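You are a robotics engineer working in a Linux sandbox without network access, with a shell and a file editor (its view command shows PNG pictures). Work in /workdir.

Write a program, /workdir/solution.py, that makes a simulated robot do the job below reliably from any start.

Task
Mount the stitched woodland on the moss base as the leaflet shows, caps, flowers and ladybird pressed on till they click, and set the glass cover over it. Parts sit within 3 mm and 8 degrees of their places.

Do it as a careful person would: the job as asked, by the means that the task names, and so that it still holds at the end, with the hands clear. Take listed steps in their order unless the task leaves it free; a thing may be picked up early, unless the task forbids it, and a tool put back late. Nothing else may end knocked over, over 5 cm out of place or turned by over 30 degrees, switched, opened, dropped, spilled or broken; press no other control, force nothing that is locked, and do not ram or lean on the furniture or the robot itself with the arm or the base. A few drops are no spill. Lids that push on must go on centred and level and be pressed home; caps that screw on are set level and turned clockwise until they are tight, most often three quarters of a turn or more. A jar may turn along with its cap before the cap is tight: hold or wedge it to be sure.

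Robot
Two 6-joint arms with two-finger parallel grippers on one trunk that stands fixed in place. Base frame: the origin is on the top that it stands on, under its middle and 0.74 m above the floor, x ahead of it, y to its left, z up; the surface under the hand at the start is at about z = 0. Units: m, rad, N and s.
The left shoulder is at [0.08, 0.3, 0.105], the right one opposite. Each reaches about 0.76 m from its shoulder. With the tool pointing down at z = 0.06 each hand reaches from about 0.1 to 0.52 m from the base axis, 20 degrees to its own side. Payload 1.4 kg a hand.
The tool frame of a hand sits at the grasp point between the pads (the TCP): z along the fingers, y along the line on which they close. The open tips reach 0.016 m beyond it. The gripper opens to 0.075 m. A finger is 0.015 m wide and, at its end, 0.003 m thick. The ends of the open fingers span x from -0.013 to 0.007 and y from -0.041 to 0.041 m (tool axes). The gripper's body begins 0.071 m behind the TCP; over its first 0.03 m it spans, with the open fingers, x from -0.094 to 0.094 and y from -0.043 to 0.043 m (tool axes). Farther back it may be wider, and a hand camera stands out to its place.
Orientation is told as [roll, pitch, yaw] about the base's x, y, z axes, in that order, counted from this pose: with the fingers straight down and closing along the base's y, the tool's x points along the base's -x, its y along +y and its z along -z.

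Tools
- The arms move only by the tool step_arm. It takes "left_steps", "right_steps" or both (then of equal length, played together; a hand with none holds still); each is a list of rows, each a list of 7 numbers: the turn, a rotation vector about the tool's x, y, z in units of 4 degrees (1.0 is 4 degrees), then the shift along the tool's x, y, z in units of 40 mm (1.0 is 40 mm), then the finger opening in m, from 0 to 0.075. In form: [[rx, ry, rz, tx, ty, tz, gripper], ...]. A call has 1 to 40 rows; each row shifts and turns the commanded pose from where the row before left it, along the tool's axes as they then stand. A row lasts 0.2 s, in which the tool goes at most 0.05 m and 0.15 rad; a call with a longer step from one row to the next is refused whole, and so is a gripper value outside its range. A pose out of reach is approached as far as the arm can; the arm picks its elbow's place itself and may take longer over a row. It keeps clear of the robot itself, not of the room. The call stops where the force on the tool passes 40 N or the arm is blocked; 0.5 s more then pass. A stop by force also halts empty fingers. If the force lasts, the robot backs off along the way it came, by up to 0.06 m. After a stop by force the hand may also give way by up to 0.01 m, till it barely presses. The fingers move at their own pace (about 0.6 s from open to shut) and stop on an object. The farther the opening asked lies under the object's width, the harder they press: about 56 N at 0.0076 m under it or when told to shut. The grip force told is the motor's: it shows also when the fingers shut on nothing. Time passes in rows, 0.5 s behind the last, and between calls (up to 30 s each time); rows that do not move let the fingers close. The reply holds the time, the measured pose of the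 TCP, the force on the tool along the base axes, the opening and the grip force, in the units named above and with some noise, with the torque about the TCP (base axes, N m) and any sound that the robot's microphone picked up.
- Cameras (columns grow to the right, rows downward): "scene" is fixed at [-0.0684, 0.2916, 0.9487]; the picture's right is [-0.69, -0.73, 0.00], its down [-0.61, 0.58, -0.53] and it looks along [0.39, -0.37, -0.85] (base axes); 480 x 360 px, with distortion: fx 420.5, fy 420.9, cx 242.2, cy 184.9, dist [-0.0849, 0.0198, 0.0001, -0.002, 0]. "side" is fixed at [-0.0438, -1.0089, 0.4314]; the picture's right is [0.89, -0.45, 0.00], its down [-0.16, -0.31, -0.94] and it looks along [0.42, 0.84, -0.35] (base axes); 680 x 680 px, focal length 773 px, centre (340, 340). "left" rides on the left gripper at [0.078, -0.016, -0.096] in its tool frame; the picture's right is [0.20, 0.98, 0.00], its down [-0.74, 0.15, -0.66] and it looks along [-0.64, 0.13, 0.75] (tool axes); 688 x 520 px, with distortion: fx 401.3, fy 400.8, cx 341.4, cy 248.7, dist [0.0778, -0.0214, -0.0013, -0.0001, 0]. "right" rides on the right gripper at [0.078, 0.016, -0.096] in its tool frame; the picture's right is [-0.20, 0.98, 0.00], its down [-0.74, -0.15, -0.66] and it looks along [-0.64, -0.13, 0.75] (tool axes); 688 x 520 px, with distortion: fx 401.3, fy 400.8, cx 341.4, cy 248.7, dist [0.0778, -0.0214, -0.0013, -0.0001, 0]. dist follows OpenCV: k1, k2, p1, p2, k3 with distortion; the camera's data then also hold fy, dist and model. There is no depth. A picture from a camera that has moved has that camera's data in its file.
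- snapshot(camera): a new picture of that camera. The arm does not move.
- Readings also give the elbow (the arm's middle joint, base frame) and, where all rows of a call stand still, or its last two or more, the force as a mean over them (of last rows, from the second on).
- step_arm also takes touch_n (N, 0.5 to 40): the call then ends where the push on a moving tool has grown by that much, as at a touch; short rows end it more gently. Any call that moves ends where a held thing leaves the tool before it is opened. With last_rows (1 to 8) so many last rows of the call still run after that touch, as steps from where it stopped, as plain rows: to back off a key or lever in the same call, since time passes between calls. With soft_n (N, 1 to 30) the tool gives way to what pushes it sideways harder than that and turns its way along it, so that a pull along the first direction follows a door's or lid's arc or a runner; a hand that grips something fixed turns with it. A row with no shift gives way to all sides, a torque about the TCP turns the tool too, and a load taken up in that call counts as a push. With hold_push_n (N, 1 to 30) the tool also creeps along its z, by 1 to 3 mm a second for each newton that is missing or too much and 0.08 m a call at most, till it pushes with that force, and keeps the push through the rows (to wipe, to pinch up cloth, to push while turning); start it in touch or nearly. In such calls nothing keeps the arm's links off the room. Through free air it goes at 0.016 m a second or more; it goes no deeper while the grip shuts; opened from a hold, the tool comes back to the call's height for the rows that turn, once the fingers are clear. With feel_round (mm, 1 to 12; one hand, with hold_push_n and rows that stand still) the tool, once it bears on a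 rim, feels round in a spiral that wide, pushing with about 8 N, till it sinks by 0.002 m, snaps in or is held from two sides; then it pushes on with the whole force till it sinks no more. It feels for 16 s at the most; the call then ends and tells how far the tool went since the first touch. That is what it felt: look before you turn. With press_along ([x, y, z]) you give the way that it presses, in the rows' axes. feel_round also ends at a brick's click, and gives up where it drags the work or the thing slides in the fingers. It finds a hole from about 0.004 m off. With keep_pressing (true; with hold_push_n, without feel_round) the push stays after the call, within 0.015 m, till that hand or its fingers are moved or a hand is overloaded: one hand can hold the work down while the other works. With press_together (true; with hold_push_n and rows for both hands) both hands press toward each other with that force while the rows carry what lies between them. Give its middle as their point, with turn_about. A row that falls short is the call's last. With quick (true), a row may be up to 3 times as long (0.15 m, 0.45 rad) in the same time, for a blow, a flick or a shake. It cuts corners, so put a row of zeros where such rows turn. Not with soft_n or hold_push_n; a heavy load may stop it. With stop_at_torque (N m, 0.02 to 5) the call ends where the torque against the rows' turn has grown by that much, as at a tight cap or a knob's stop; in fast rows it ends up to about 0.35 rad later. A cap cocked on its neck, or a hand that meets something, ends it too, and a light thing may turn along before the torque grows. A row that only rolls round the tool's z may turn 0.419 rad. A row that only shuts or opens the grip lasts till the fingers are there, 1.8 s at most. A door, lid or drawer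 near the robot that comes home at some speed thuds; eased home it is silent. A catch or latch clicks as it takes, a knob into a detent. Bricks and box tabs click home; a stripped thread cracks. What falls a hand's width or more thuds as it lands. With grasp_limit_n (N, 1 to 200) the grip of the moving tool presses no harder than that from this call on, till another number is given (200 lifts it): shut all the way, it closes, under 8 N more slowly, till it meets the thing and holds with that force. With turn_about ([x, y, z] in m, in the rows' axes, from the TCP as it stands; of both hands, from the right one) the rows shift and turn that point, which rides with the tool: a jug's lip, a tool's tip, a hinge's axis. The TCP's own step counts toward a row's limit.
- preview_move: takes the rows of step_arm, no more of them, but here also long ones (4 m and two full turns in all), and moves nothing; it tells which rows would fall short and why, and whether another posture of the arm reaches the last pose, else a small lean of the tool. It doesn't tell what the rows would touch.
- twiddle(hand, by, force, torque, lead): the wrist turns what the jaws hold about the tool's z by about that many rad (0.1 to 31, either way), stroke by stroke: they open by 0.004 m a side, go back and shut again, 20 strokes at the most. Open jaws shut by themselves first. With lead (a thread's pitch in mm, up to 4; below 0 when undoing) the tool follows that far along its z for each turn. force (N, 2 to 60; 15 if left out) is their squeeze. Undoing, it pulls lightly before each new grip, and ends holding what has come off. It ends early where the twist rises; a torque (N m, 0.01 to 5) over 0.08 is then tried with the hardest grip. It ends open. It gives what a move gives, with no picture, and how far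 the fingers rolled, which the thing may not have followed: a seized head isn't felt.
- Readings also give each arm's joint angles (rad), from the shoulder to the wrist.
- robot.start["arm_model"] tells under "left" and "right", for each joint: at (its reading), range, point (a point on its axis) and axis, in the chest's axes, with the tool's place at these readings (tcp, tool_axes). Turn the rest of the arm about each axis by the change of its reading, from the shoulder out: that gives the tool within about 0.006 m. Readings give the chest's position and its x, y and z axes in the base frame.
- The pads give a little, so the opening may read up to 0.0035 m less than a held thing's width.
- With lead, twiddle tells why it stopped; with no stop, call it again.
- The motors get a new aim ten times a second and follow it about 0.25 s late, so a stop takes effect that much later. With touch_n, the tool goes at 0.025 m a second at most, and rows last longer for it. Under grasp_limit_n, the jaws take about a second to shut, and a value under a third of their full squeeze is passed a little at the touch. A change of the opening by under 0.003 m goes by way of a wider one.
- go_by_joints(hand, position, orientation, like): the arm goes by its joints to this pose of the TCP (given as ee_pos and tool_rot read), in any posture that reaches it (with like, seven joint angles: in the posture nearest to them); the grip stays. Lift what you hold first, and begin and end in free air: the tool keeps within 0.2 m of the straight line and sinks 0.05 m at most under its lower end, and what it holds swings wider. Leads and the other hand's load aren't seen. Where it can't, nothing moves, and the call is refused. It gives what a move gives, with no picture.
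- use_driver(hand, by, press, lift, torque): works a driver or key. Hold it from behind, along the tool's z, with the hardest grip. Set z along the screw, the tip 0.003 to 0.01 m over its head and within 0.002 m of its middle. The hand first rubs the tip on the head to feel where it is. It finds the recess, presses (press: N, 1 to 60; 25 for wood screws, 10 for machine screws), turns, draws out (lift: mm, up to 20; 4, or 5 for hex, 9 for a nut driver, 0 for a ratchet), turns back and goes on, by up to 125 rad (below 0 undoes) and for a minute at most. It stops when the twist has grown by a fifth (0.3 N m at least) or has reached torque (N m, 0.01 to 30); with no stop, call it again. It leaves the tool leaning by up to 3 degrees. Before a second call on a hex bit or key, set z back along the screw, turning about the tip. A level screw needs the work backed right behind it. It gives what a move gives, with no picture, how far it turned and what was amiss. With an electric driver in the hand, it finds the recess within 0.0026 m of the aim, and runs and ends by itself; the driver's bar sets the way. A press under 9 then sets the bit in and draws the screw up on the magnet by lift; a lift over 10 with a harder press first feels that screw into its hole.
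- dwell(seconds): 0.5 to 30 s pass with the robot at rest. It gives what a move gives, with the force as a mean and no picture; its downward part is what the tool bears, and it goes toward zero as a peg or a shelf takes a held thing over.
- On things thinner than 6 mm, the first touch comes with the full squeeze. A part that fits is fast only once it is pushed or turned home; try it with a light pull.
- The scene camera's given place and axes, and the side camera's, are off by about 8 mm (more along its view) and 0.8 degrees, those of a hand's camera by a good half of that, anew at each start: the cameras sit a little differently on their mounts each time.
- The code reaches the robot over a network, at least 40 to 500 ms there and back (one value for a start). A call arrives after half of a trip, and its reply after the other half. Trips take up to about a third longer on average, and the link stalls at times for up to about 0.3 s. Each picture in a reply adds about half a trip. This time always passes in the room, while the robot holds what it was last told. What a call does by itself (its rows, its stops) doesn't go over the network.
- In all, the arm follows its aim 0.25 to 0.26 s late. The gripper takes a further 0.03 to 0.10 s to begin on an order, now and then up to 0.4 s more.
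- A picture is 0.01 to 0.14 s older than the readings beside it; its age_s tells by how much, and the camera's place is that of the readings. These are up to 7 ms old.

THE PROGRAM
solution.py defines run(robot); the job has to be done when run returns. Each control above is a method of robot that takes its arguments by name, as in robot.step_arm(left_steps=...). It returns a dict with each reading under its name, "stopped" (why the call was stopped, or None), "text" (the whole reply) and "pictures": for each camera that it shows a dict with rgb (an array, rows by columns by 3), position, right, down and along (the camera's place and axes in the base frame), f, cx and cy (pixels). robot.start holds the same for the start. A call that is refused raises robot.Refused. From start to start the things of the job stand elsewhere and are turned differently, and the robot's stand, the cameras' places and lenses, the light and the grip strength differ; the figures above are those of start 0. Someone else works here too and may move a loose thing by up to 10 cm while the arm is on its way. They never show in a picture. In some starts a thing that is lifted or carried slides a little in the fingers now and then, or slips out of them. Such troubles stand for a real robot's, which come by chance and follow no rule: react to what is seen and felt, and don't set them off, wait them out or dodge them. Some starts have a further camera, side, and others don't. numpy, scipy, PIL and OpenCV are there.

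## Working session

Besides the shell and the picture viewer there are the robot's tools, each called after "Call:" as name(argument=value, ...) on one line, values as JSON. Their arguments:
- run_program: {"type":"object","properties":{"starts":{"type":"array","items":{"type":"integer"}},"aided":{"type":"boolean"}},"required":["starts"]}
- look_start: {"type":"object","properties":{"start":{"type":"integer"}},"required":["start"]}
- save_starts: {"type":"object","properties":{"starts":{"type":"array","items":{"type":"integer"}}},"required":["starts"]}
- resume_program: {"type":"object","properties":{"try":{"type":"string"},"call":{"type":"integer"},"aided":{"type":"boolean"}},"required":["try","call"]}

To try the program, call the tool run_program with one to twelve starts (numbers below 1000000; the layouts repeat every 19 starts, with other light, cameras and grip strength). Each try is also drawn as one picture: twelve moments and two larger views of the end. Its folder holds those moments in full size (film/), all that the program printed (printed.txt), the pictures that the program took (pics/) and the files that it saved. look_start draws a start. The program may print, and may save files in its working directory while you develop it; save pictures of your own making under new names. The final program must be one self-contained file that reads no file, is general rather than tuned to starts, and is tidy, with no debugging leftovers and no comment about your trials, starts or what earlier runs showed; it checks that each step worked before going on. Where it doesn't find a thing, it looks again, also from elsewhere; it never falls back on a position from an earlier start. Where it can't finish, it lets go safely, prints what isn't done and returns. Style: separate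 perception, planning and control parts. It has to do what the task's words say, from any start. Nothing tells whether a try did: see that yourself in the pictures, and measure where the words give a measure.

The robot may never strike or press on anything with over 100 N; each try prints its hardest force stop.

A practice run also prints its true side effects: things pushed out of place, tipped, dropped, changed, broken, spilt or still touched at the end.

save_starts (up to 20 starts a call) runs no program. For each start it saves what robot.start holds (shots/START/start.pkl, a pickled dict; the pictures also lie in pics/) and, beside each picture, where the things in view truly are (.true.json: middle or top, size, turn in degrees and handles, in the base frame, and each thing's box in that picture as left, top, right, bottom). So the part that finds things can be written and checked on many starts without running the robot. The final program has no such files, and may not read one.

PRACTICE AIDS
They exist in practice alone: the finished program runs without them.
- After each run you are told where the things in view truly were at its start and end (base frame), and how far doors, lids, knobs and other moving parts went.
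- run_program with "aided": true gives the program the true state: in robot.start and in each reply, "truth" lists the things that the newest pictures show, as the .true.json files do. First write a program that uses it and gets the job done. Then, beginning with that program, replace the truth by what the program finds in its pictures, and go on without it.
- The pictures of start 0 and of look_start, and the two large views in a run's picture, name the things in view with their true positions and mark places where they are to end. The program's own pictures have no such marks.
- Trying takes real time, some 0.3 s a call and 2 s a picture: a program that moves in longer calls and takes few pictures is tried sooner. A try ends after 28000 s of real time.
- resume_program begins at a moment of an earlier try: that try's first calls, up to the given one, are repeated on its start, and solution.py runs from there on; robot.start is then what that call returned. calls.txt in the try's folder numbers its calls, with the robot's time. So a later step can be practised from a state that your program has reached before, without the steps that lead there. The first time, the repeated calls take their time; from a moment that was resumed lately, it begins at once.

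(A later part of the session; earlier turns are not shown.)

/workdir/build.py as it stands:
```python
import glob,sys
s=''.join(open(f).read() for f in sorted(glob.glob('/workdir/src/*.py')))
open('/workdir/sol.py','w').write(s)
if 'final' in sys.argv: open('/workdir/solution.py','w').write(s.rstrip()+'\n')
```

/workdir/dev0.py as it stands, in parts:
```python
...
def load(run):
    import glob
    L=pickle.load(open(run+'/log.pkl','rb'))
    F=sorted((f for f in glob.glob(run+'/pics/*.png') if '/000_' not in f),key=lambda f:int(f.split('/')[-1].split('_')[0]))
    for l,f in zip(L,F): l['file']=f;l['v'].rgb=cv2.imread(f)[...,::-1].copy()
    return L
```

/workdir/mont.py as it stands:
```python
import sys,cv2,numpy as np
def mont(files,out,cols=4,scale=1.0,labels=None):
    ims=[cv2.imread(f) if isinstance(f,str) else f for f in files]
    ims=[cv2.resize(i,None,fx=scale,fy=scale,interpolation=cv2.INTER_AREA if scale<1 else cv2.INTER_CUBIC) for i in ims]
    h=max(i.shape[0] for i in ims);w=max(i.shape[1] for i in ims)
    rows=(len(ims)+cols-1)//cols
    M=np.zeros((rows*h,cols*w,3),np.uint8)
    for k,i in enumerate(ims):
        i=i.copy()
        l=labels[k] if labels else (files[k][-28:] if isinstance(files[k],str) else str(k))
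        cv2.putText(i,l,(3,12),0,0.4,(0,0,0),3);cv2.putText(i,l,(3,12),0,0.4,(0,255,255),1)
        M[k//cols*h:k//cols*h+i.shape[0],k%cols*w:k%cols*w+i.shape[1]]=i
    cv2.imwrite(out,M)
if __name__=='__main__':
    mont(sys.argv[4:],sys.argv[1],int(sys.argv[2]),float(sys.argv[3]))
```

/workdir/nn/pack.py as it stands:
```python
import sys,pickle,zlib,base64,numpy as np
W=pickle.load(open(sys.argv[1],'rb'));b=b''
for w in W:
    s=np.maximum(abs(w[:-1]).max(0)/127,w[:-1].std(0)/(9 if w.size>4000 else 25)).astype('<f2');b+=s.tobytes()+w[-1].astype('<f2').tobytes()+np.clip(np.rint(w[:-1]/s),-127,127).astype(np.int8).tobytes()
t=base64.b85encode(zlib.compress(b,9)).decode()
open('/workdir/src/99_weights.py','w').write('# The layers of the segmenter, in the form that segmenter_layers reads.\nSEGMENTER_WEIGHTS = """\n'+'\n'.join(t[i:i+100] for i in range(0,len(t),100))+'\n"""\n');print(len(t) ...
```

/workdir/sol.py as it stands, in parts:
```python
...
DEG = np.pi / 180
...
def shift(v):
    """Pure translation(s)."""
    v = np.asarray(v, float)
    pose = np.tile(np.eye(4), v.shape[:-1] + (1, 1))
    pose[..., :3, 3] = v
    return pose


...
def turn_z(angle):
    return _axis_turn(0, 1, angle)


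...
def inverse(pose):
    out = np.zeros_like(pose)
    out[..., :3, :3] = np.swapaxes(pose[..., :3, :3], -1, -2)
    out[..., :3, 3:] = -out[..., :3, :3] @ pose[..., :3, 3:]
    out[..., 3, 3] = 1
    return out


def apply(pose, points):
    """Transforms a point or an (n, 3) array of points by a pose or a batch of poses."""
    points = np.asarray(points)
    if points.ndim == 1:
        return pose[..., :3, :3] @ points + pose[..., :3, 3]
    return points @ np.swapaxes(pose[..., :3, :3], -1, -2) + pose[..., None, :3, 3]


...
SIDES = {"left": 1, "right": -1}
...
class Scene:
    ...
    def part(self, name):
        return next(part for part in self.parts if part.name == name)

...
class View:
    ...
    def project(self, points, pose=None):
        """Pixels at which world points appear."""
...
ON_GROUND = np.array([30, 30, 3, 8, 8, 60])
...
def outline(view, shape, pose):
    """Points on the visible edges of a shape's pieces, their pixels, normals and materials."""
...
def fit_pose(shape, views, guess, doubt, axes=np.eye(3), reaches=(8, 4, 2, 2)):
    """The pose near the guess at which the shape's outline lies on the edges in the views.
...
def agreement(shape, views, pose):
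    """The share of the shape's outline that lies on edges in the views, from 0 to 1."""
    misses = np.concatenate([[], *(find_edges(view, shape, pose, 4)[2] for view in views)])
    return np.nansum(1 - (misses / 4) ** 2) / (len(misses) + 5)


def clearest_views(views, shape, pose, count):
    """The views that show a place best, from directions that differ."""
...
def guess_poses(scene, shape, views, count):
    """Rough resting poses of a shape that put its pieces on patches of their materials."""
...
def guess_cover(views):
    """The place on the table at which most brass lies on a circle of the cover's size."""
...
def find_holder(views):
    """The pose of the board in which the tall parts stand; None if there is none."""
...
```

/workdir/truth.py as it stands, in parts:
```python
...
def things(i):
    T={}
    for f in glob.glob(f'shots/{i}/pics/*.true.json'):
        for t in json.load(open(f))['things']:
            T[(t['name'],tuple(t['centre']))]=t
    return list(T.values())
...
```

```bash
cd /workdir; cat nn/train.py; cat t8.py; cat nn/lab1.py; cat truth.py
```

```text
"""python3 nn/train.py OUT STEPS LR INIT|- real files(name:weight)..."""
import sys;sys.path.insert(0,'/workdir')
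from dev0 import *
from numpy.lib.stride_tricks import sliding_window_view as swv
import ctypes;ctypes.CDLL('libc.so.6').mallopt(-3,1<<30);ctypes.CDLL('libc.so.6').mallopt(-1,1<<30)
rng=np.random.default_rng();f32=np.float32;N=96;K=24
LAY=[(3,12,24),(1,96,32),(3,32,32),(1,128,48),(3,48,48),(1,192,40),(3,40,40),(1,40,48),(3,48,32),(3,32,24),(3,24,32),(1,32,K)]
LUT=(np.log(np.arange(256)+16.)-4.8).astype(f32);MIX=np.array([[.6,.6,.6],[3,-3,0],[0,3,-3]],f32)
def prep(rgb): return cv2.transform(cv2.LUT(rgb,LUT),MIX)
def cols(x):
    n,h,w,c=x.shape;p=np.zeros((n,h+2,w+2,c),f32);p[:,1:-1,1:-1]=x
    return swv(p,(3,3,c),(1,2,3)).reshape(-1,9*c)
def s2d(x): n,h,w,c=x.shape;return x.reshape(n,h//2,2,w//2,2*c).swapaxes(2,3).reshape(n,h//2,w//2,4*c)
def d2s(x): n,h,w,c=x.shape;return x.reshape(n,h,w,2,c//2).swapaxes(2,3).reshape(n,2*h,2*w,c//4)
def up(x): return x.repeat(2,2).repeat(2,1)
def dn(g): g=g[:,::2]+g[:,1::2];return g[:,:,::2]+g[:,:,1::2]
def net(W,x,G=None):
    T={}
    def L(i,x,relu=True):
        c=cols(x) if LAY[i][0]==3 else x.reshape(-1,x.shape[-1]);y=c@W[i][:-1];y+=W[i][-1]
        if relu: np.maximum(y,0,out=y)
        if G: T[i]=(c,y if relu else None)
        return y.reshape(*x.shape[:3],-1)
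    def B(i,g):
        c,y=T[i];s=g.shape;g=g.reshape(-1,s[-1])
        if y is not None: g=g*(y>0)
        G[i][:-1]+=c.T@g;G[i][-1]+=np.ones(len(g),f32)@g;k,ci,co=LAY[i]
        if i: return (g@W[i][:-1].T if k==1 else cols(g.reshape(s))@W[i][:-1].reshape(9,ci,co)[::-1].swapaxes(1,2).reshape(-1,ci)).reshape(*s[:3],-1)
    a=L(0,s2d(x));b=L(1,s2d(a));b=b+L(2,b);c=L(3,s2d(b));c=c+L(4,c);d=L(5,s2d(c));d=d+L(6,d)
    out=L(11,L(10,a+up(L(9,b+up(L(8,c+up(L(7,d))))))),False)
    def back(g):
        ga=B(10,B(11,g));gb=B(9,dn(ga));gc=B(8,dn(gb));gd=B(7,dn(gc))
        gc+=d2s(B(5,gd+B(6,gd)));gb+=d2s(B(3,gc+B(4,gc)));ga+=d2s(B(1,gb+B(2,gb)));B(0,ga)
    return out,back
HARD=np.zeros((256,K),f32);HARD[:K]=np.eye(K)/4
def grad(out,lab):
    z=np.ascontiguousarray(out.reshape(-1,K).T);z-=z.max(0);np.maximum(z,-30,out=z);p=np.exp(z,out=z);p/=p.sum(0)
    l=s2d(lab[...,None]).reshape(-1,4).T;i=np.arange(p.shape[1]);g=p*((l!=255).sum(0)*.25).astype(f32);loss=0
    for r in l:
        k=r<K;g[r[k],i[k]]-=.25;loss-=np.log(p[r[k],i[k]]).sum()/4
    for code,S in((24,[0,1,2,3,4]),(25,[0,4])):
        w=((l==code).sum(0)*.25).astype(f32);g[S]-=p[S]*(w/p[S].sum(0))
    pl=((l>4)&(l<K)).any(0);g*=np.maximum(np.where(pl,f32(1),f32(.4)),np.minimum(20*p[5:].sum(0),1))
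    return np.ascontiguousarray(g.T).reshape(out.shape),loss/len(i)
class Data:
    def __init__(s,files):
        s.R=[np.memmap(f.split(':')[0],np.uint8,'r').reshape(-1,520,688,4) for f in files];w=np.array([float(f.split(':')[1]) for f in files]);s.w=w/w.sum();s.info={}
        s.S=[(a[1],cv2.imdecode(a[2],0)) for a in pickle.load(open('/workdir/nn/sprites.pkl','rb'))]
    def get(s):
        U=rng.uniform;r=rng.choice(len(s.R),p=s.w);k=rng.integers(len(s.R[r]));R=np.asarray(s.R[r][k])
        if (r,k) not in s.info:
            q=R[::4,::4];t=q[(q[...,3]==1)&(q[...,0]>=q[...,1])][:,:3];t=np.median(t,0) if len(t)>50 else np.array([210,175,130.])
            if t[0]>250: t=np.maximum(t,t[2]*np.array([1.45,1.27,1]))
            s.info[r,k]=(t/[225,188,140],[rng.permutation(np.argwhere(q[...,3]==c))[:12]*4 for c in np.unique(q[...,3]) if 4<c<K])
        gain,spots=s.info[r,k];real=len(spots) and U()<.6;n=N if U()<.6 else int(N*U(.7,1.4))
        for _ in range(3):
            y,x=spots[rng.integers(len(spots))][0]-n//2+rng.integers(-30,30,2) if real else (rng.integers(-20,540-n),rng.integers(-20,708-n))
            y,x=min(max(y,0),520-n),min(max(x,0),688-n);C=R[y:y+n,x:x+n];l=C[::12,::12,3]
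            if real or ((l==4)|(l==255)).mean()<.7 and ((l==1).mean()<.97 or U()<.5): break
        im=C[...,:3].astype(f32);lab=C[...,3].copy()
        if n!=N: im=cv2.resize(im,(N,N));lab=cv2.resize(lab,(N,N),interpolation=cv2.INTER_NEAREST_EXACT)
        sig=U(.3,1.);noise=np.empty((N,N,3),f32);cv2.randn(noise.reshape(N,-1),0,1);noise=cv2.GaussianBlur(noise+noise[...,:1]*f32(U(0,1.5)),(3,3),U(.3,.7));grain=noise*f32(U(0,3.5));gain=gain*np.exp(rng.normal(-.03,.1))
        def over(rgb,a,shadow):
            nonlocal im
            if shadow:
                sh=cv2.resize(cv2.GaussianBlur(cv2.warpAffine(a,np.array([[.25,0,U(-1,1)-.37],[0,.25,U(-1,1)-.37]]),(N//4,N//4)),(0,0),U(.4,2.5)),(N,N));im*=(1-f32(shadow)*sh)[...,None]
            a=a[...,None];im=im*(1-a)+rgb+grain*a
        if U()<.07:
            rad=U(50,300);an=U(0,7);asp=U(.25,1);yy,xx=np.mgrid[:N,:N].astype(f32)-f32(U(10,86));t=U(0,7)
            u=xx*f32(np.cos(an))+yy*f32(np.sin(an))+f32(rad*np.cos(t));v=(yy*f32(np.cos(an))-xx*f32(np.sin(an)))/f32(asp)+f32(rad*np.sin(t));h=np.hypot(u,v)+.01;d=(h-rad)*h/(np.hypot(u,v/asp)+.01);w=rad/94*1.5
            a=cv2.GaussianBlur(np.clip(w+.5-abs(d),0,1),(0,0),sig);sh=U(.6,1.05)+U(0,.6)*np.exp(-(d/w*1.5)**2)*(.5+.5*np.sin(u/rad*5+an))**2;hz=U(0,.3)
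            over(((a*sh)[...,None]*([165,112,30]*gain)*(1-hz)+a[...,None]*hz*170*gain).astype(f32),a,U(0,.4));lab[abs(d)<w]=6
        c=U(15,81,2);sc=np.exp(U(np.log(.7),np.log(3.8)))/3
        for j in range(rng.choice([0,0,0,1] if real else [0,1,1,2,2,3,4])):
            S,Ls=s.S[rng.integers(len(s.S))];h,w=S.shape[:2];z=sc*U(.85,1.15);c=U(10,86,2) if U()<.6 else c+rng.normal(0,50*sc,2)
            M=cv2.getRotationMatrix2D((0,0),U(0,360),z);M[:,2]=c-M[:,:2]@[w/2,h*U(.1,.9)]
            if z<.8: S=cv2.GaussianBlur(S,(0,0),.35/z)
            P=cv2.GaussianBlur(cv2.warpAffine(S,M,(N,N)).astype(f32),(0,0),sig);M[:,2]-=M[:,:2]@[.25,.25];M[:,:2]/=2;l=cv2.warpAffine(Ls,M,(N,N),flags=cv2.INTER_NEAREST)
            over(P[...,:3]*(1.275*gain).astype(f32),np.ascontiguousarray(P[...,3])/255,U(0,.55) if U()<.7 else 0);lab=np.where(l>0,l,lab)
        if not real and U()<.25:
            F=np.asarray(s.R[0][rng.integers(len(s.R[0]))])[150:350,240:440]
            for j in range(rng.integers(1,3)):
                M=cv2.getRotationMatrix2D((0,0),U(0,360),U(.6,1.3));M[:,2]=c+rng.normal(0,22,2)-M[:,:2]@[100,60];a=cv2.GaussianBlur(cv2.warpAffine((F[...,3]==4).astype(f32),M,(N,N)),(0,0),sig+.3)
                over(cv2.warpAffine(cv2.erode(F[...,:3],None),M,(N,N))*a[...,None],a,U(0,.4));lab[a>.5]=4
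        if U()<.25: im=cv2.GaussianBlur(im,(0,0),U(.4,1.))
        m=np.eye(3)+(np.eye(3)-1/3)*rng.normal(0,.09);m=m*np.exp(rng.normal(0,.15)+rng.normal(0,.035,3))[:,None]
        im=cv2.transform(im,np.c_[m,np.full(3,rng.normal(0,4))])+noise[::-1]*f32(max(U(-2,3),0));im=np.clip(im,0,255).astype(np.uint8)
        if U()<.5: im,lab=im[::-1],lab[::-1]
        if U()<.5: im,lab=im[:,::-1],lab[:,::-1]
        if U()<.5: im,lab=im.swapaxes(0,1),lab.T
        return np.ascontiguousarray(im),lab
def ortho(g):
    x=g/(norm(g)+1e-12);t=x.shape[0]>x.shape[1];x=x.T if t else x
    for _ in range(5): a=x@x.T;x=3.4445*x+(-4.775*a+2.0315*a@a)@x
    return x.T if t else x
if __name__=='__main__':
    name,steps,lr0,init=sys.argv[1],int(sys.argv[2]),float(sys.argv[3]),sys.argv[4];D=Data(sys.argv[5:])
    W=pickle.load(open(init,'rb')) if init!='-' else [np.vstack([rng.normal(0,(1.2/(k*k*a))**.5,(k*k*a,b)),np.zeros(b)]).astype(f32) for k,a,b in LAY]
    Mo=[w*0 for w in W];V=[w*0 for w in W];t0=time.time();acc=[]
    for it in range(1,steps+1):
        G=[w*0 for w in W]
        for mb in range(8):
            b=[D.get() for _ in range(2)];out,back=net(W,np.array([prep(x[0]) for x in b]),G);g,l=grad(out,np.array([x[1] for x in b]));back(g);acc.append(l)
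        lr=lr0*min(it/100,1,(steps-it+1)/steps/.7);gn=np.sqrt(sum((g*g).sum() for g in G))
        for i,(w,g,m,v) in enumerate(zip(W,G,Mo,V)):
            g/=gn;m+=.08*(g-m);v+=.01*(g*g-v);u=m/(np.sqrt(v/(1-.99**it))+1e-9)
            if i<len(W)-1: u[:-1]=ortho((.92*m+.08*g)[:-1])*(.25*max(w.shape)**.5)
            else: u*=2
            w[:-1]*=1-lr*.03;w-=lr*u
        if it%250==0 or it==20: print(it,round(time.time()-t0),np.mean(acc).round(4),flush=True);acc=[];pickle.dump(W,open(name,'wb'))
from dev0 import *
sys.path.insert(0,'nn');from lab1 import PAL
from mont import mont
I=[]
for f in sys.argv[1:]:
    im=cv2.imread(f);t=time.process_time();l,s=segment(im[...,::-1]);t=time.process_time()-t;I+=[im,PAL[l[0]].repeat(2,0).repeat(2,1)[...,::-1]]
print(t);mont(I,'v/a.png',4,.62)
"""round-1 labels of real backgrounds: parts are ignored"""
import sys;sys.path.insert(0,'/workdir')
from dev0 import *
import truth
from mont import mont
BG,DARK,IGN=24,25,255
CC=pickle.load(open('CC.pkl','rb'))
def hull(v,P,shape=(520,688)):
    m=np.zeros(shape,np.uint8);loc=(P-v.eye)@v.pose[:3,:3];z=loc[:,2]
    if (z<.02).any():
        a,b=loc[z>=.02],loc[z<.02]
        if not len(a): return m>0
        t=(a[:,None,2:]-.02)/(a[:,None,2:]-b[None,:,2:]);loc=np.vstack([a,(a[:,None]+(b[None]-a[:,None])*t).reshape(-1,3)])
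    h=cv2.convexHull((loc[:,:2]/loc[:,2:]).astype(np.float32))[:,0];h=np.concatenate([np.linspace(a,b,12) for a,b in zip(h,np.roll(h,-1,0))])
    px=v.project(np.c_[h,np.ones(len(h))],np.eye(4));cv2.fillPoly(m,[np.rint(px).astype(np.int32)],1);return m>0
def er(m,k): return cv2.erode(m.astype(np.uint8),cv2.getStructuringElement(2,(2*k+1,)*2))>0
def di(m,k): return cv2.dilate(m.astype(np.uint8),cv2.getStructuringElement(2,(2*k+1,)*2))>0
def box(x,y,z): return np.array(list(itertools.product(x,y,z)),float)
def cyl(c,r,z): return np.array([[c[0]+r*np.cos(a),c[1]+r*np.sin(a),h] for a in np.arange(32)*np.pi/16 for h in z])
def code(im): im=im.astype(np.int32)>>3;return im[...,0]<<10|im[...,1]<<5|im[...,2]
def like(codes,share):
    h=np.bincount(np.concatenate(codes),minlength=32768).astype(float);o=np.argsort(-h);k=np.searchsorted(np.cumsum(h[o]),share*h.sum());m=np.zeros(32768,bool);m[o[:k]]=1;return m
PAL=np.array([[60,60,60],[200,180,140],[110,70,50],[120,190,60],[0,0,0],[0,255,255],[255,200,0],[255,0,255],[255,255,255],[0,255,0],[0,90,90],[0,120,0],[170,255,80],[255,140,0],[90,0,120],[200,90,90],[150,150,255],[255,0,0],[150,60,0],[255,255,0],[255,100,160],[0,200,150],[220,220,255],[0,0,255],[130,130,130],[30,30,90]]+[[255,120,120]]*230,np.uint8)
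if __name__=='__main__':
  out=open('nn/real1.u8','wb');fing=[];show=[];ort=[];cnt=0
  for run,C in CC.items():
    n=int(run.split('start')[1]);b=C.truth;W=C.base@inverse(shift([*b['centre'][:2],.034])@turn_z((b['yaw']-.4)*DEG))
    T=truth.things(n);sy=[t for t in T if t['name']=='tall toadstool stalk'][0]['centre'][1]
    V=[v for v in C.views if v.opening<.004]
    for v in V: v.rgb=cv2.imread(v.file)[...,::-1].copy()
    if run in('runs/006_start0','runs/006_start1'): V+=[l['v'] for l in load('runs/011_start%d'%n)[:30 if n==0 else 39]]
    for v in V: v.pose=inverse(W)@v.pose
    P=np.stack(np.broadcast_arrays(np.arange(0,.7,.003)[:,None],np.arange(sy-.85,sy+.2,.003)[None],.006),-1);St=[];P[(abs(P[...,0]-.337)<.113)&(abs(P[...,1]-sy+.035)<.135),2]=.028
    for v in V:
        px=v.project(P);ok=v.contains(px)&((P-v.eye)@v.pose[:3,2]>.05)&(abs(px[...,0]-341)>.85*(px[...,1]-150))&(unit(v.eye-P)[...,2]>.3)
        St.append(np.where(ok[...,None],sample(v.rgb,px),np.nan).astype(np.float32))
    St=np.array(St);seen=(~np.isnan(St[...,0])).sum(0)+.5
    red=((St[...,0]>2.3*St[...,1])&(St[...,0]>2.8*St[...,2])&(St[...,0]>110)).sum(0)/seen
    for t in T:
        if t['name']=='toadstool cap': red[norm(P[...,:2]-t['centre'][:2],axis=-1)<t['size'][0]/2+.012]=0
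    red=cv2.blur(red,(5,5));lb=P.reshape(-1,3)[red.argmax()]
    sat=np.nan_to_num(np.nanmedian(np.log((St[:,177:184,:,1]+9)/(St[:,177:184,:,2]+9)),(0,1)),nan=.3);w=133
    cs=np.r_[0,np.cumsum(sat)];i=np.arange(10,len(sat)-w-10);i=i[np.argmin(cs[i+w]-cs[i])];ly=P[0,i,1]
    print(run,len(T),len(V),lb,red.max().round(2),(ly-sy).round(3));med=np.nan_to_num(np.nanmedian(St,0)).astype(np.uint8)
    ch=np.nan_to_num(np.nanmedian(np.log((St[...,0]+9)/(St[...,2]+9))-np.nanmedian(np.log((St[...,0]+9)/(St[...,2]+9)),(1,2))[:,None,None],0));del St
    ch=np.clip(ch*100+128,0,255).astype(np.uint8);d=ch.astype(np.float32)-cv2.medianBlur(ch,23)
    for t in T+[dict(centre=lb,size=[.02],name='')]:
        r=norm(P[...,:2]-t['centre'][:2],axis=-1);d[abs(r-.094)<.01 if t['name']=='glass cover' else r<(.04 if 'fern' in t['name'] else t['size'][0]/2+.006)]=0
    d[(P[...,0]>.505)&(P[...,1]>ly-.04)&(P[...,1]<ly+.43)|(P[...,0]<.1)&(abs(abs(P[...,1])-.3)<.11)|(P[...,0]<.05)|(P[...,0]>.66)|(P[...,1]>sy+.175)]=0
    d=abs(cv2.GaussianBlur(d,(0,0),3));ms=P.reshape(-1,3)[d.argmax()];T=T+[dict(name='missing',centre=ms,size=[.044]*3,foot_top_z=[ms[2]-.01,ms[2]+.012],tilt=0)]
    j,k=np.unravel_index(d.argmax(),d.shape);cv2.circle(med,(int(k),int(j)),10,(255,0,255));cv2.line(med,(int(i),170),(int(i)+w,170),(255,0,255));ort.append(med[...,::-1])
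    T=T+[dict(name='ladybird',centre=lb,size=[.03]*3,foot_top_z=[0,.014],tilt=0)]
    for hand in SIDES:
        U=[v for v in V if v.hand==hand]
        mx=np.sort(np.array([v.rgb.max(-1) for v in U]),0)[-3];_,lab=cv2.connectedComponents((mx<.5*(np.median(mx[300:400,300:320])+np.median(mx[140:180,300:380]))).astype(np.uint8));fm=lab==lab[350,310]
        fm=er(di(fm,9),9)
        B=U[0].bearings(np.stack(np.meshgrid(np.arange(688.),np.arange(520.)),-1)).reshape(520,688,3).astype(np.float32);G=[]
        for v in U:
            r=B@v.pose[:3,:3].T;p=v.eye+r*(-v.eye[2]/np.minimum(r[...,2:],-1e-3));x,y=p[...,0],p[...,1]-sy
            ign=np.zeros((520,688),bool)
            for t in T:
                c=t['centre'];z=np.array(t['foot_top_z'])+[-.004,.005]
                if t['name']=='moss base': base=hull(v,cyl(c,.106,[0,.014]))|hull(v,cyl(c,.089,[0,.034]))
                elif t['name']=='glass cover': ign|=di(abs(norm(p[...,:2]-c[:2],axis=-1)-.094)<.014,3)|hull(v,cyl(c,.024,[.14,.19]))
                elif 'fern' in t['name'] or t['tilt']>30: ign|=hull(v,cyl(c,max(t['size'])/2+.008 if t['tilt']>30 else .024,z))
                else: ign|=hull(v,cyl(c,t['size'][0]/2+.008,z))
            g=dict(ign=di(ign,2),base=base,holder=hull(v,box([.224,.45],[sy-.17,sy+.1],[0,.018]))&~base,
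              leaf=hull(v,np.array([[xx,yy,zz] for xx,zz in((.535,.01),(.68,.23)) for yy in(ly+.025,ly+.375)]))&(v.eye[0]<.52+.68*v.eye[2]),zone=hull(v,box([.5,.74],[ly-.03,ly+.43],[0,.1]))|hull(v,box([.6,.74],[ly-.03,ly+.43],[0,.26]))|(y<-.8)|(y>.18)|(x>.72)|(x<.11),
              table=(x>-.07)&(x<.72)&(y<.17)&(y>-1.6),wide=(x>-.11)&(x<.76)&(y<.21),green=(x>0)&(x<.75)&(y>.17)&(y<1.5),sure=(x>.45)&(x<.7)&(y>.2)&(y<.45)|(x>.03)&(x<.7)&(y>.2)&(y<.23),code=code(cv2.GaussianBlur(v.rgb,(0,0),1)).astype(np.uint16))
            G.append(g)
        free=lambda g:~(g['ign']|di(fm,4)|g['base'])
        lt=like([g['code'][free(g)&g['table']&~g['zone']&~g['holder']&(g['code']>>10>12)] for g in G],.985);lh=like([g['code'][free(g)&g['holder']] for g in G],.99);lb_=like([g['code'][g['base']&~fm] for g in G],.995)
        gp=np.concatenate([v.rgb[g['sure']&free(g)] for v,g in zip(U,G)]+[[[100,110,90]]])+9.;gp=gp[gp[:,1]>gp[:,0]*.92];gc=np.median(np.log(gp[:,:2]/gp[:,1:]),0)
        for v,g in zip(U,G):
            f=cv2.GaussianBlur(v.rgb,(0,0),1).astype(np.float32)+9;dark=f.max(-1)<110
            tc=np.flatnonzero(lt);tc=np.median(np.c_[tc>>10,tc>>5&31,tc&31]*8+13.,0);gr=np.log(f[...,1]/f[...,0]*tc[0]/tc[1]);gb=np.log(f[...,1]/f[...,2]*tc[2]/tc[1])
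            ist=er(di(lt[g['code']],1),1);isg=er(di((abs(np.log(f[...,:2]/f[...,1:])-gc).max(-1)<.07)&(f[...,1]>50),1),1)&g['green']
            L=np.where(g['zone'],np.where(dark,DARK,0),BG).astype(np.uint8)
            L[di(ist&g['wide']|isg,3)]=BG;L[g['sure']]=BG;L[er(ist&g['table']|isg,1)]=1;L[g['leaf']]=0
            for k,c,lk in(('holder',2,lh),('base',3,lb_)): L[di(g[k],6)]=BG;L[er(g[k],2)&er(di(lk[g['code']],2),2)&~(er(ist,1)&~er(g[k],12))]=c
            L[di(fm,2)]=BG;L[g['ign']]=IGN;L[er(fm,1)]=4
            out.write(np.dstack([v.rgb,L]).tobytes());cnt+=1
            if cnt%47==0: show+=[v.rgb[...,::-1],PAL[L][...,::-1]]
    for v in V: v.rgb=None
  print(cnt);mont(show[12:24],'v/b.png',6,.42);mont(ort,'v/a.png',5)
import json,glob,sys
def things(i):
    T={}
    for f in glob.glob(f'shots/{i}/pics/*.true.json'):
        for t in json.load(open(f))['things']:
            T[(t['name'],tuple(t['centre']))]=t
    return list(T.values())
if __name__=='__main__':
    from collections import defaultdict
    D=defaultdict(list)
    for i in range(19):
        for t in things(i): D[(t['name'],tuple(t['size']))].append((i,t))
    for k in sorted(D):
        print(k)
        print('   ',' '.join(f"{i}:({t['centre'][0]*1000:.0f},{t['centre'][1]*1000:.0f},{t['foot_top_z'][0]*1000:.0f}|{t['yaw']:.0f}{'' if t['tilt']==0 else ',T%d'%t['tilt']})" for i,t in D[k]))
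    print({k for v in D.values() for i,t in v for k in t})
```

View /workdir/start0/pics/000_side.png

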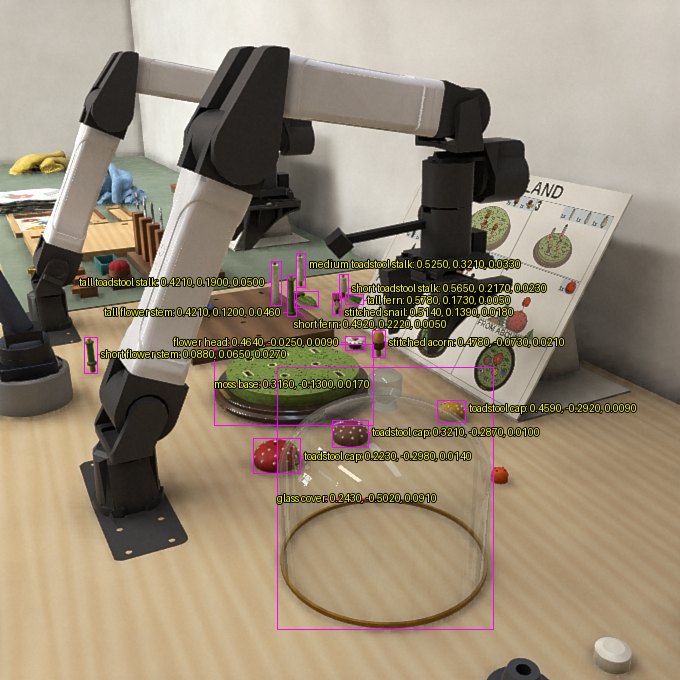

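```bash
cd /workdir; cat mont.py; cat > ov.py <<'E'
from dev0 import *
sys.path.insert(0,'/workdir/nn')
from mont import mont
PAL=np.array([[60,60,60],[200,180,140],[110,70,50],[120,190,60],[0,0,0],[0,255,255],[255,200,0],[255,0,255],[255,255,255],[0,255,0],[0,90,90],[0,120,0],[170,255,80],[255,140,0],[90,0,120],[200,90,90],[150,150,255],[255,0,0],[150,60,0],[255,255,0],[255,100,160],[0,200,150],[220,220,255],[0,0,255],[130,130,130],[30,30,90]]+[[255,120,120]]*230,np.uint8)
def tile(v,shape,pose,S=200,seg=True,lines=True,half=None):
    rgb=v.rgb if v.rgb is not None and v.rgb.size else cv2.imread(v.file)[...,::-1]
    px=v.project(apply(pose,shape.corners));c=(px.min(0)+px.max(0))/2;h=half or max(np.ptp(px,axis=0).max()*.62,14);z=S/2/h
    M=np.array([[z,0,S/2-z*c[0]],[0,z,S/2-z*c[1]]]);out=[]
    P,pix,n,m=outline(v,shape,pose)
    for im in [rgb]+([PAL[v.labels].repeat(2,0).repeat(2,1)] if seg else []):
        t=cv2.warpAffine(np.ascontiguousarray(im[...,::-1]),M,(S,S),flags=cv2.INTER_CUBIC if im is rgb else cv2.INTER_NEAREST)
        if lines:
          for p,nn in zip(pix,n):
            a=p*z+M[:,2];cv2.line(t,tuple(np.rint(a).astype(int)),tuple(np.rint(a+nn*(0 if im is rgb else 3)).astype(int)),(255,255,0) if im is rgb else (255,128,0))
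        out.append(t)
    return np.vstack(out)
E
cat > t9.py <<'E'
from ov import *
import truth
CC=pickle.load(open('CC.pkl','rb'));n=int(sys.argv[1])
C=[C for r,C in CC.items() if r.endswith('start%d'%n)][0]
b=C.truth;W=C.base@inverse(shift([*b['centre'][:2],.034])@turn_z((b['yaw']-.4)*DEG));T=truth.things(n)
V=[v for v in C.views if v.opening<.004]
for v in V: v.rgb=cv2.imread(v.file)[...,::-1].copy();v.size=np.array([688,520]);v.segments
S=Scene();S.base=C.base;S.holder=find_holder(V);I=[]
for name in sys.argv[2:]:
    p=S.part(name.replace('_',' '));c=[]
    for g in [guess_cover(V)] if name=='cover' else guess_poses(S,p.shape,V,6):
        some=clearest_views(V,p.shape,g,6);pose=fit_pose(p.shape,some,g,ON_GROUND);c.append((agreement(p.shape,some,pose),pose,some,g))
    print(name,[(round(x[0],2),x[1][:3,3]) for x in c])
    if c:
        s,pose,some,g=max(c,key=lambda x:x[0]);I+=[tile(v,p.shape,pose,160) for v in (some*3)[:4]]
mont(I,'v/a.png',8)
E
python3 nn/pack.py nn/w1.pkl; python3 build.py; python3 t9.py 0 red_cap tall_stalk inner_acorn tall_fern snail cover
```

```text
import sys,cv2,numpy as np
def mont(files,out,cols=4,scale=1.0,labels=None):
    ims=[cv2.imread(f) if isinstance(f,str) else f for f in files]
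    ims=[cv2.resize(i,None,fx=scale,fy=scale,interpolation=cv2.INTER_AREA if scale<1 else cv2.INTER_CUBIC) for i in ims]
    h=max(i.shape[0] for i in ims);w=max(i.shape[1] for i in ims)
    rows=(len(ims)+cols-1)//cols
    M=np.zeros((rows*h,cols*w,3),np.uint8)
    for k,i in enumerate(ims):
        i=i.copy()
        l=labels[k] if labels else (files[k][-28:] if isinstance(files[k],str) else str(k))
        cv2.putText(i,l,(3,12),0,0.4,(0,0,0),3);cv2.putText(i,l,(3,12),0,0.4,(0,255,255),1)
        M[k//cols*h:k//cols*h+i.shape[0],k%cols*w:k%cols*w+i.shape[1]]=i
    cv2.imwrite(out,M)
if __name__=='__main__':
    mont(sys.argv[4:],sys.argv[1],int(sys.argv[2]),float(sys.argv[3]))
87065
red_cap [(np.float64(0.44), array([ 0.225, -0.297, -0.004])), (np.float64(0.15), array([ 0.224, -0.299,  0.027])), (np.float64(0.37), array([ 0.228, -0.295,  0.019])), (np.float64(0.42), array([ 0.221, -0.295,  0.019])), (np.float64(0.13), array([ 0.212, -0.279,  0.024])), (np.float64(0.08), array([ 0.207, -0.288,  0.026]))]
tall_stalk [(np.float64(0.26), array([0.087, 2.006, 0.028])), (np.float64(0.0), array([0.061, 1.906, 0.029])), (np.float64(0.22), array([0.08 , 2.212, 0.011])), (np.float64(0.0), array([0.053, 2.11 , 0.011])), (np.float64(0.07), array([0.585, 1.601, 0.03 ])), (np.float64(0.33), array([0.015, 2.202, 0.012]))]
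inner_acorn [(np.float64(0.0), array([ 0.384, -1.308,  0.011])), (np.float64(0.0), array([ 0.372, -1.248,  0.029])), (np.float64(0.65), array([ 0.397, -1.372,  0.01 ])), (np.float64(0.16), array([ 0.354, -1.261,  0.029])), (np.float64(0.25), array([ 0.349, -1.273,  0.029])), (np.float64(0.59), array([ 0.387, -1.312,  0.028]))]
tall_fern [(np.float64(0.25), array([0.582, 0.126, 0.005])), (np.float64(0.14), array([0.561, 0.222, 0.005]))]
snail [(np.float64(0.43), array([ 0.513,  0.141, -0.001])), (np.float64(0.49), array([ 0.513,  0.139, -0.001])), (np.float64(0.24), array([0.484, 0.145, 0.026])), (np.float64(0.23), array([0.488, 0.129, 0.029])), (np.float64(0.27), array([0.491, 0.162, 0.026])), (np.float64(0.26), array([0.543, 0.142, 0.025])), (np.float64(0.48), array([ 0.513,  0.14 , -0.001])), (np.float64(0.45), array([ 0.513,  0.141, -0.001]))]
cover [(np.float64(0.31), array([ 0.246, -0.504, -0.004]))]
```

View /workdir/v/a.png

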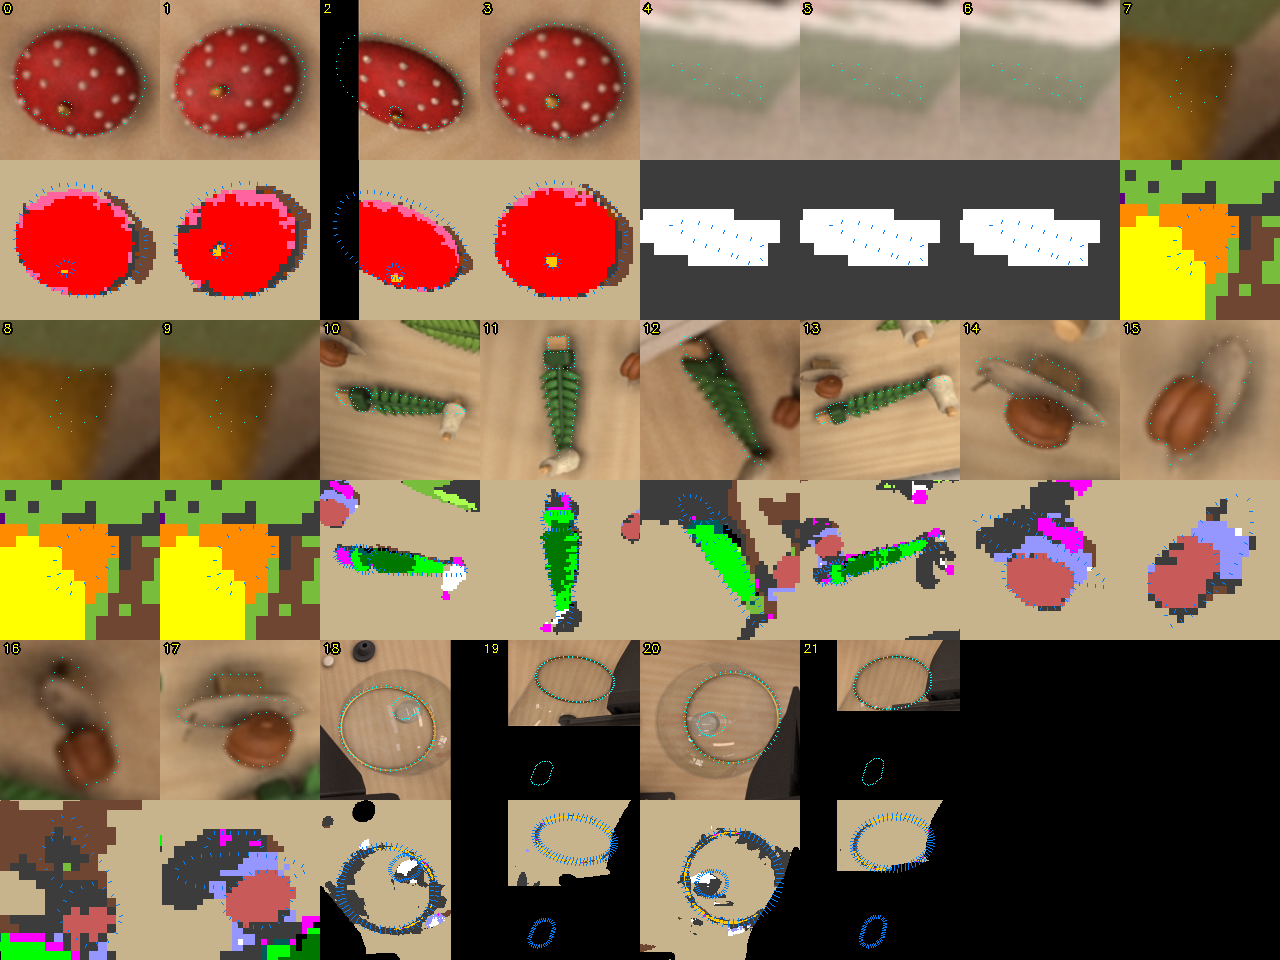

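```bash
cd /workdir; cat > t10.py <<'E'
from dev0 import *
R=np.memmap('nn/real1.u8',np.uint8,'r').reshape(-1,520,688,4)
CC=pickle.load(open('CC.pkl','rb'));k=0
for run,C in CC.items():
    n=int(run.split('start')[1]);V=[v for v in C.views if v.opening<.004]
    if run in('runs/006_start0','runs/006_start1'): V+=[l['v'] for l in pickle.load(open('runs/011_start%d/log.pkl'%n,'rb'))[:30 if n==0 else 39]]
    for h in SIDES:
        m=sum(v.hand==h for v in V);Q=np.array(R[k:k+m,::6,::6]);k+=m
        T=np.array([np.median(q[(q[...,3]==1)&(q[...,0]>q[...,1])][:,:3],0) for q in Q if ((q[...,3]==1)&(q[...,0]>q[...,1])).sum()>500]);B=np.array([np.median(q[(q[...,3]==3)&(q[...,0]<q[...,1])][:,:3],0) for q in Q if ((q[...,3]==3)&(q[...,0]<q[...,1])).sum()>300])
        a=Q[...,:3].reshape(-1,3).astype(float);w=a[(a[:,0]>a[:,1])&(a[:,1]>1.05*a[:,2])&(a[:,2]>.45*a[:,0])&(a[:,0]>np.percentile(a[:,0],60))]
        print(n,h[0],np.median(T,0),np.log(T[:,1]).std().round(2),np.log(T[:,0]/T[:,2]).std().round(3),'moss/table',(np.median(B,0)/np.median(T,0)).round(2),np.log(B[:,1]).std().round(2),'simple',(np.median(w,0)/np.median(T,0)).round(2))
E
python3 t10.py; tail -1 tmp/train1.log
```

```text
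17 l [225.  198.  153.5] 0.04 0.02 moss/table [0.63 0.83 0.51] 0.06 simple [1.02 1.04 1.07]
17 r [190.5 163.  122.5] 0.05 0.02 moss/table [0.64 0.85 0.53] 0.04 simple [1.06 1.09 1.18]
2 l [223.  172.  117.5] 0.05 0.009 moss/table [0.61 0.81 0.49] 0.04 simple [1.01 1.03 1.07]
2 r [196. 168. 124.] 0.06 0.015 moss/table [0.64 0.84 0.53] 0.05 simple [1.07 1.15 1.42]
4 l [203.  185.  148.5] 0.05 0.01 moss/table [0.63 0.82 0.51] 0.07 simple [1.01 1.02 1.06]
4 r [253.5 226.5 175. ] 0.05 0.047 moss/table [0.68 0.87 0.57] 0.08 simple [1.   1.04 1.09]
0 l [214.  179.5 135.5] 0.09 0.021 moss/table [0.65 0.87 0.59] 0.05 simple [1.08 1.17 1.31]
0 r [176.5 138.5 103. ] 0.09 0.022 moss/table [0.62 0.84 0.55] 0.11 simple [1.07 1.13 1.17]
1 l [227.  196.5 152. ] 0.12 0.035 moss/table [0.63 0.82 0.56] 0.24 simple [1.   1.03 1.11]
1 r [168.5 150.  120. ] 0.07 0.018 moss/table [0.63 0.85 0.53] 0.06 simple [1.04 1.05 1.08]
11 l [206. 187. 145.] 0.07 0.021 moss/table [0.63 0.83 0.56] 0.08 simple [1.02 1.05 1.1 ]
11 r [213. 184. 137.] 0.08 0.025 moss/table [0.68 0.89 0.58] 0.09 simple [1.04 1.07 1.13]
12 l [160. 133. 101.] 0.07 0.026 moss/table [0.65 0.86 0.61] 0.08 simple [1.06 1.08 1.12]
12 r [181. 151. 115.] 0.07 0.014 moss/table [0.71 0.94 0.63] 0.07 simple [1.04 1.07 1.1 ]
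13 l [228.5 191.  150. ] 0.12 0.046 moss/table [0.67 0.88 0.57] 0.07 simple [1.03 1.07 1.11]
13 r [201. 164. 123.] 0.09 0.028 moss/table [0.65 0.87 0.54] 0.04 simple [1.05 1.07 1.11]
14 l [192. 158. 107.] 0.13 0.102 moss/table [0.66 0.88 0.61] 0.09 simple [1.05 1.08 1.13]
14 r [185. 163. 123.] 0.05 0.022 moss/table [0.65 0.85 0.58] 0.05 simple [1.05 1.06 1.09]
16 l [196.5 167.  129. ] 0.15 0.089 moss/table [0.67 0.9  0.6 ] 0.07 simple [1.03 1.05 1.07]
16 r [206. 177. 137.] 0.06 0.022 moss/table [0.66 0.84 0.57] 0.07 simple [1.04 1.06 1.09]
18 l [217. 182. 140.] 0.08 0.042 moss/table [0.68 0.89 0.61] 0.07 simple [1.04 1.06 1.1 ]
18 r [205. 182. 145.] 0.05 0.024 moss/table [0.66 0.85 0.54] 0.07 simple [1.03 1.03 1.07]
3 l [201. 160. 116.] 0.14 0.099 moss/table [0.68 0.92 0.57] 0.06 simple [1.01 1.03 1.09]
3 r [221. 200. 162.] 0.05 0.023 moss/table [0.65 0.84 0.57] 0.1 simple [1.03 1.03 1.06]
5 l [194. 166. 136.] 0.12 0.069 moss/table [0.64 0.84 0.57] 0.08 simple [1.06 1.07 1.1 ]
5 r [219. 191. 158.] 0.07 0.025 moss/table [0.63 0.81 0.55] 0.06 simple [1.03 1.04 1.06]
6 l [225. 190. 143.] 0.23 0.095 moss/table [0.72 0.95 0.62] 0.02 simple [1.05 1.08 1.13]
6 r [207. 188. 147.] 0.05 0.028 moss/table [0.59 0.77 0.5 ] 0.12 simple [1.05 1.06 1.11]
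7 l [183. 156. 125.] 0.13 0.068 moss/table [0.7  0.92 0.59] 0.08 simple [1.02 1.02 1.01]
7 r [189. 165. 131.] 0.06 0.017 moss/table [0.66 0.87 0.56] 0.08 simple [1.05 1.07 1.08]
4250 720 0.4801
```

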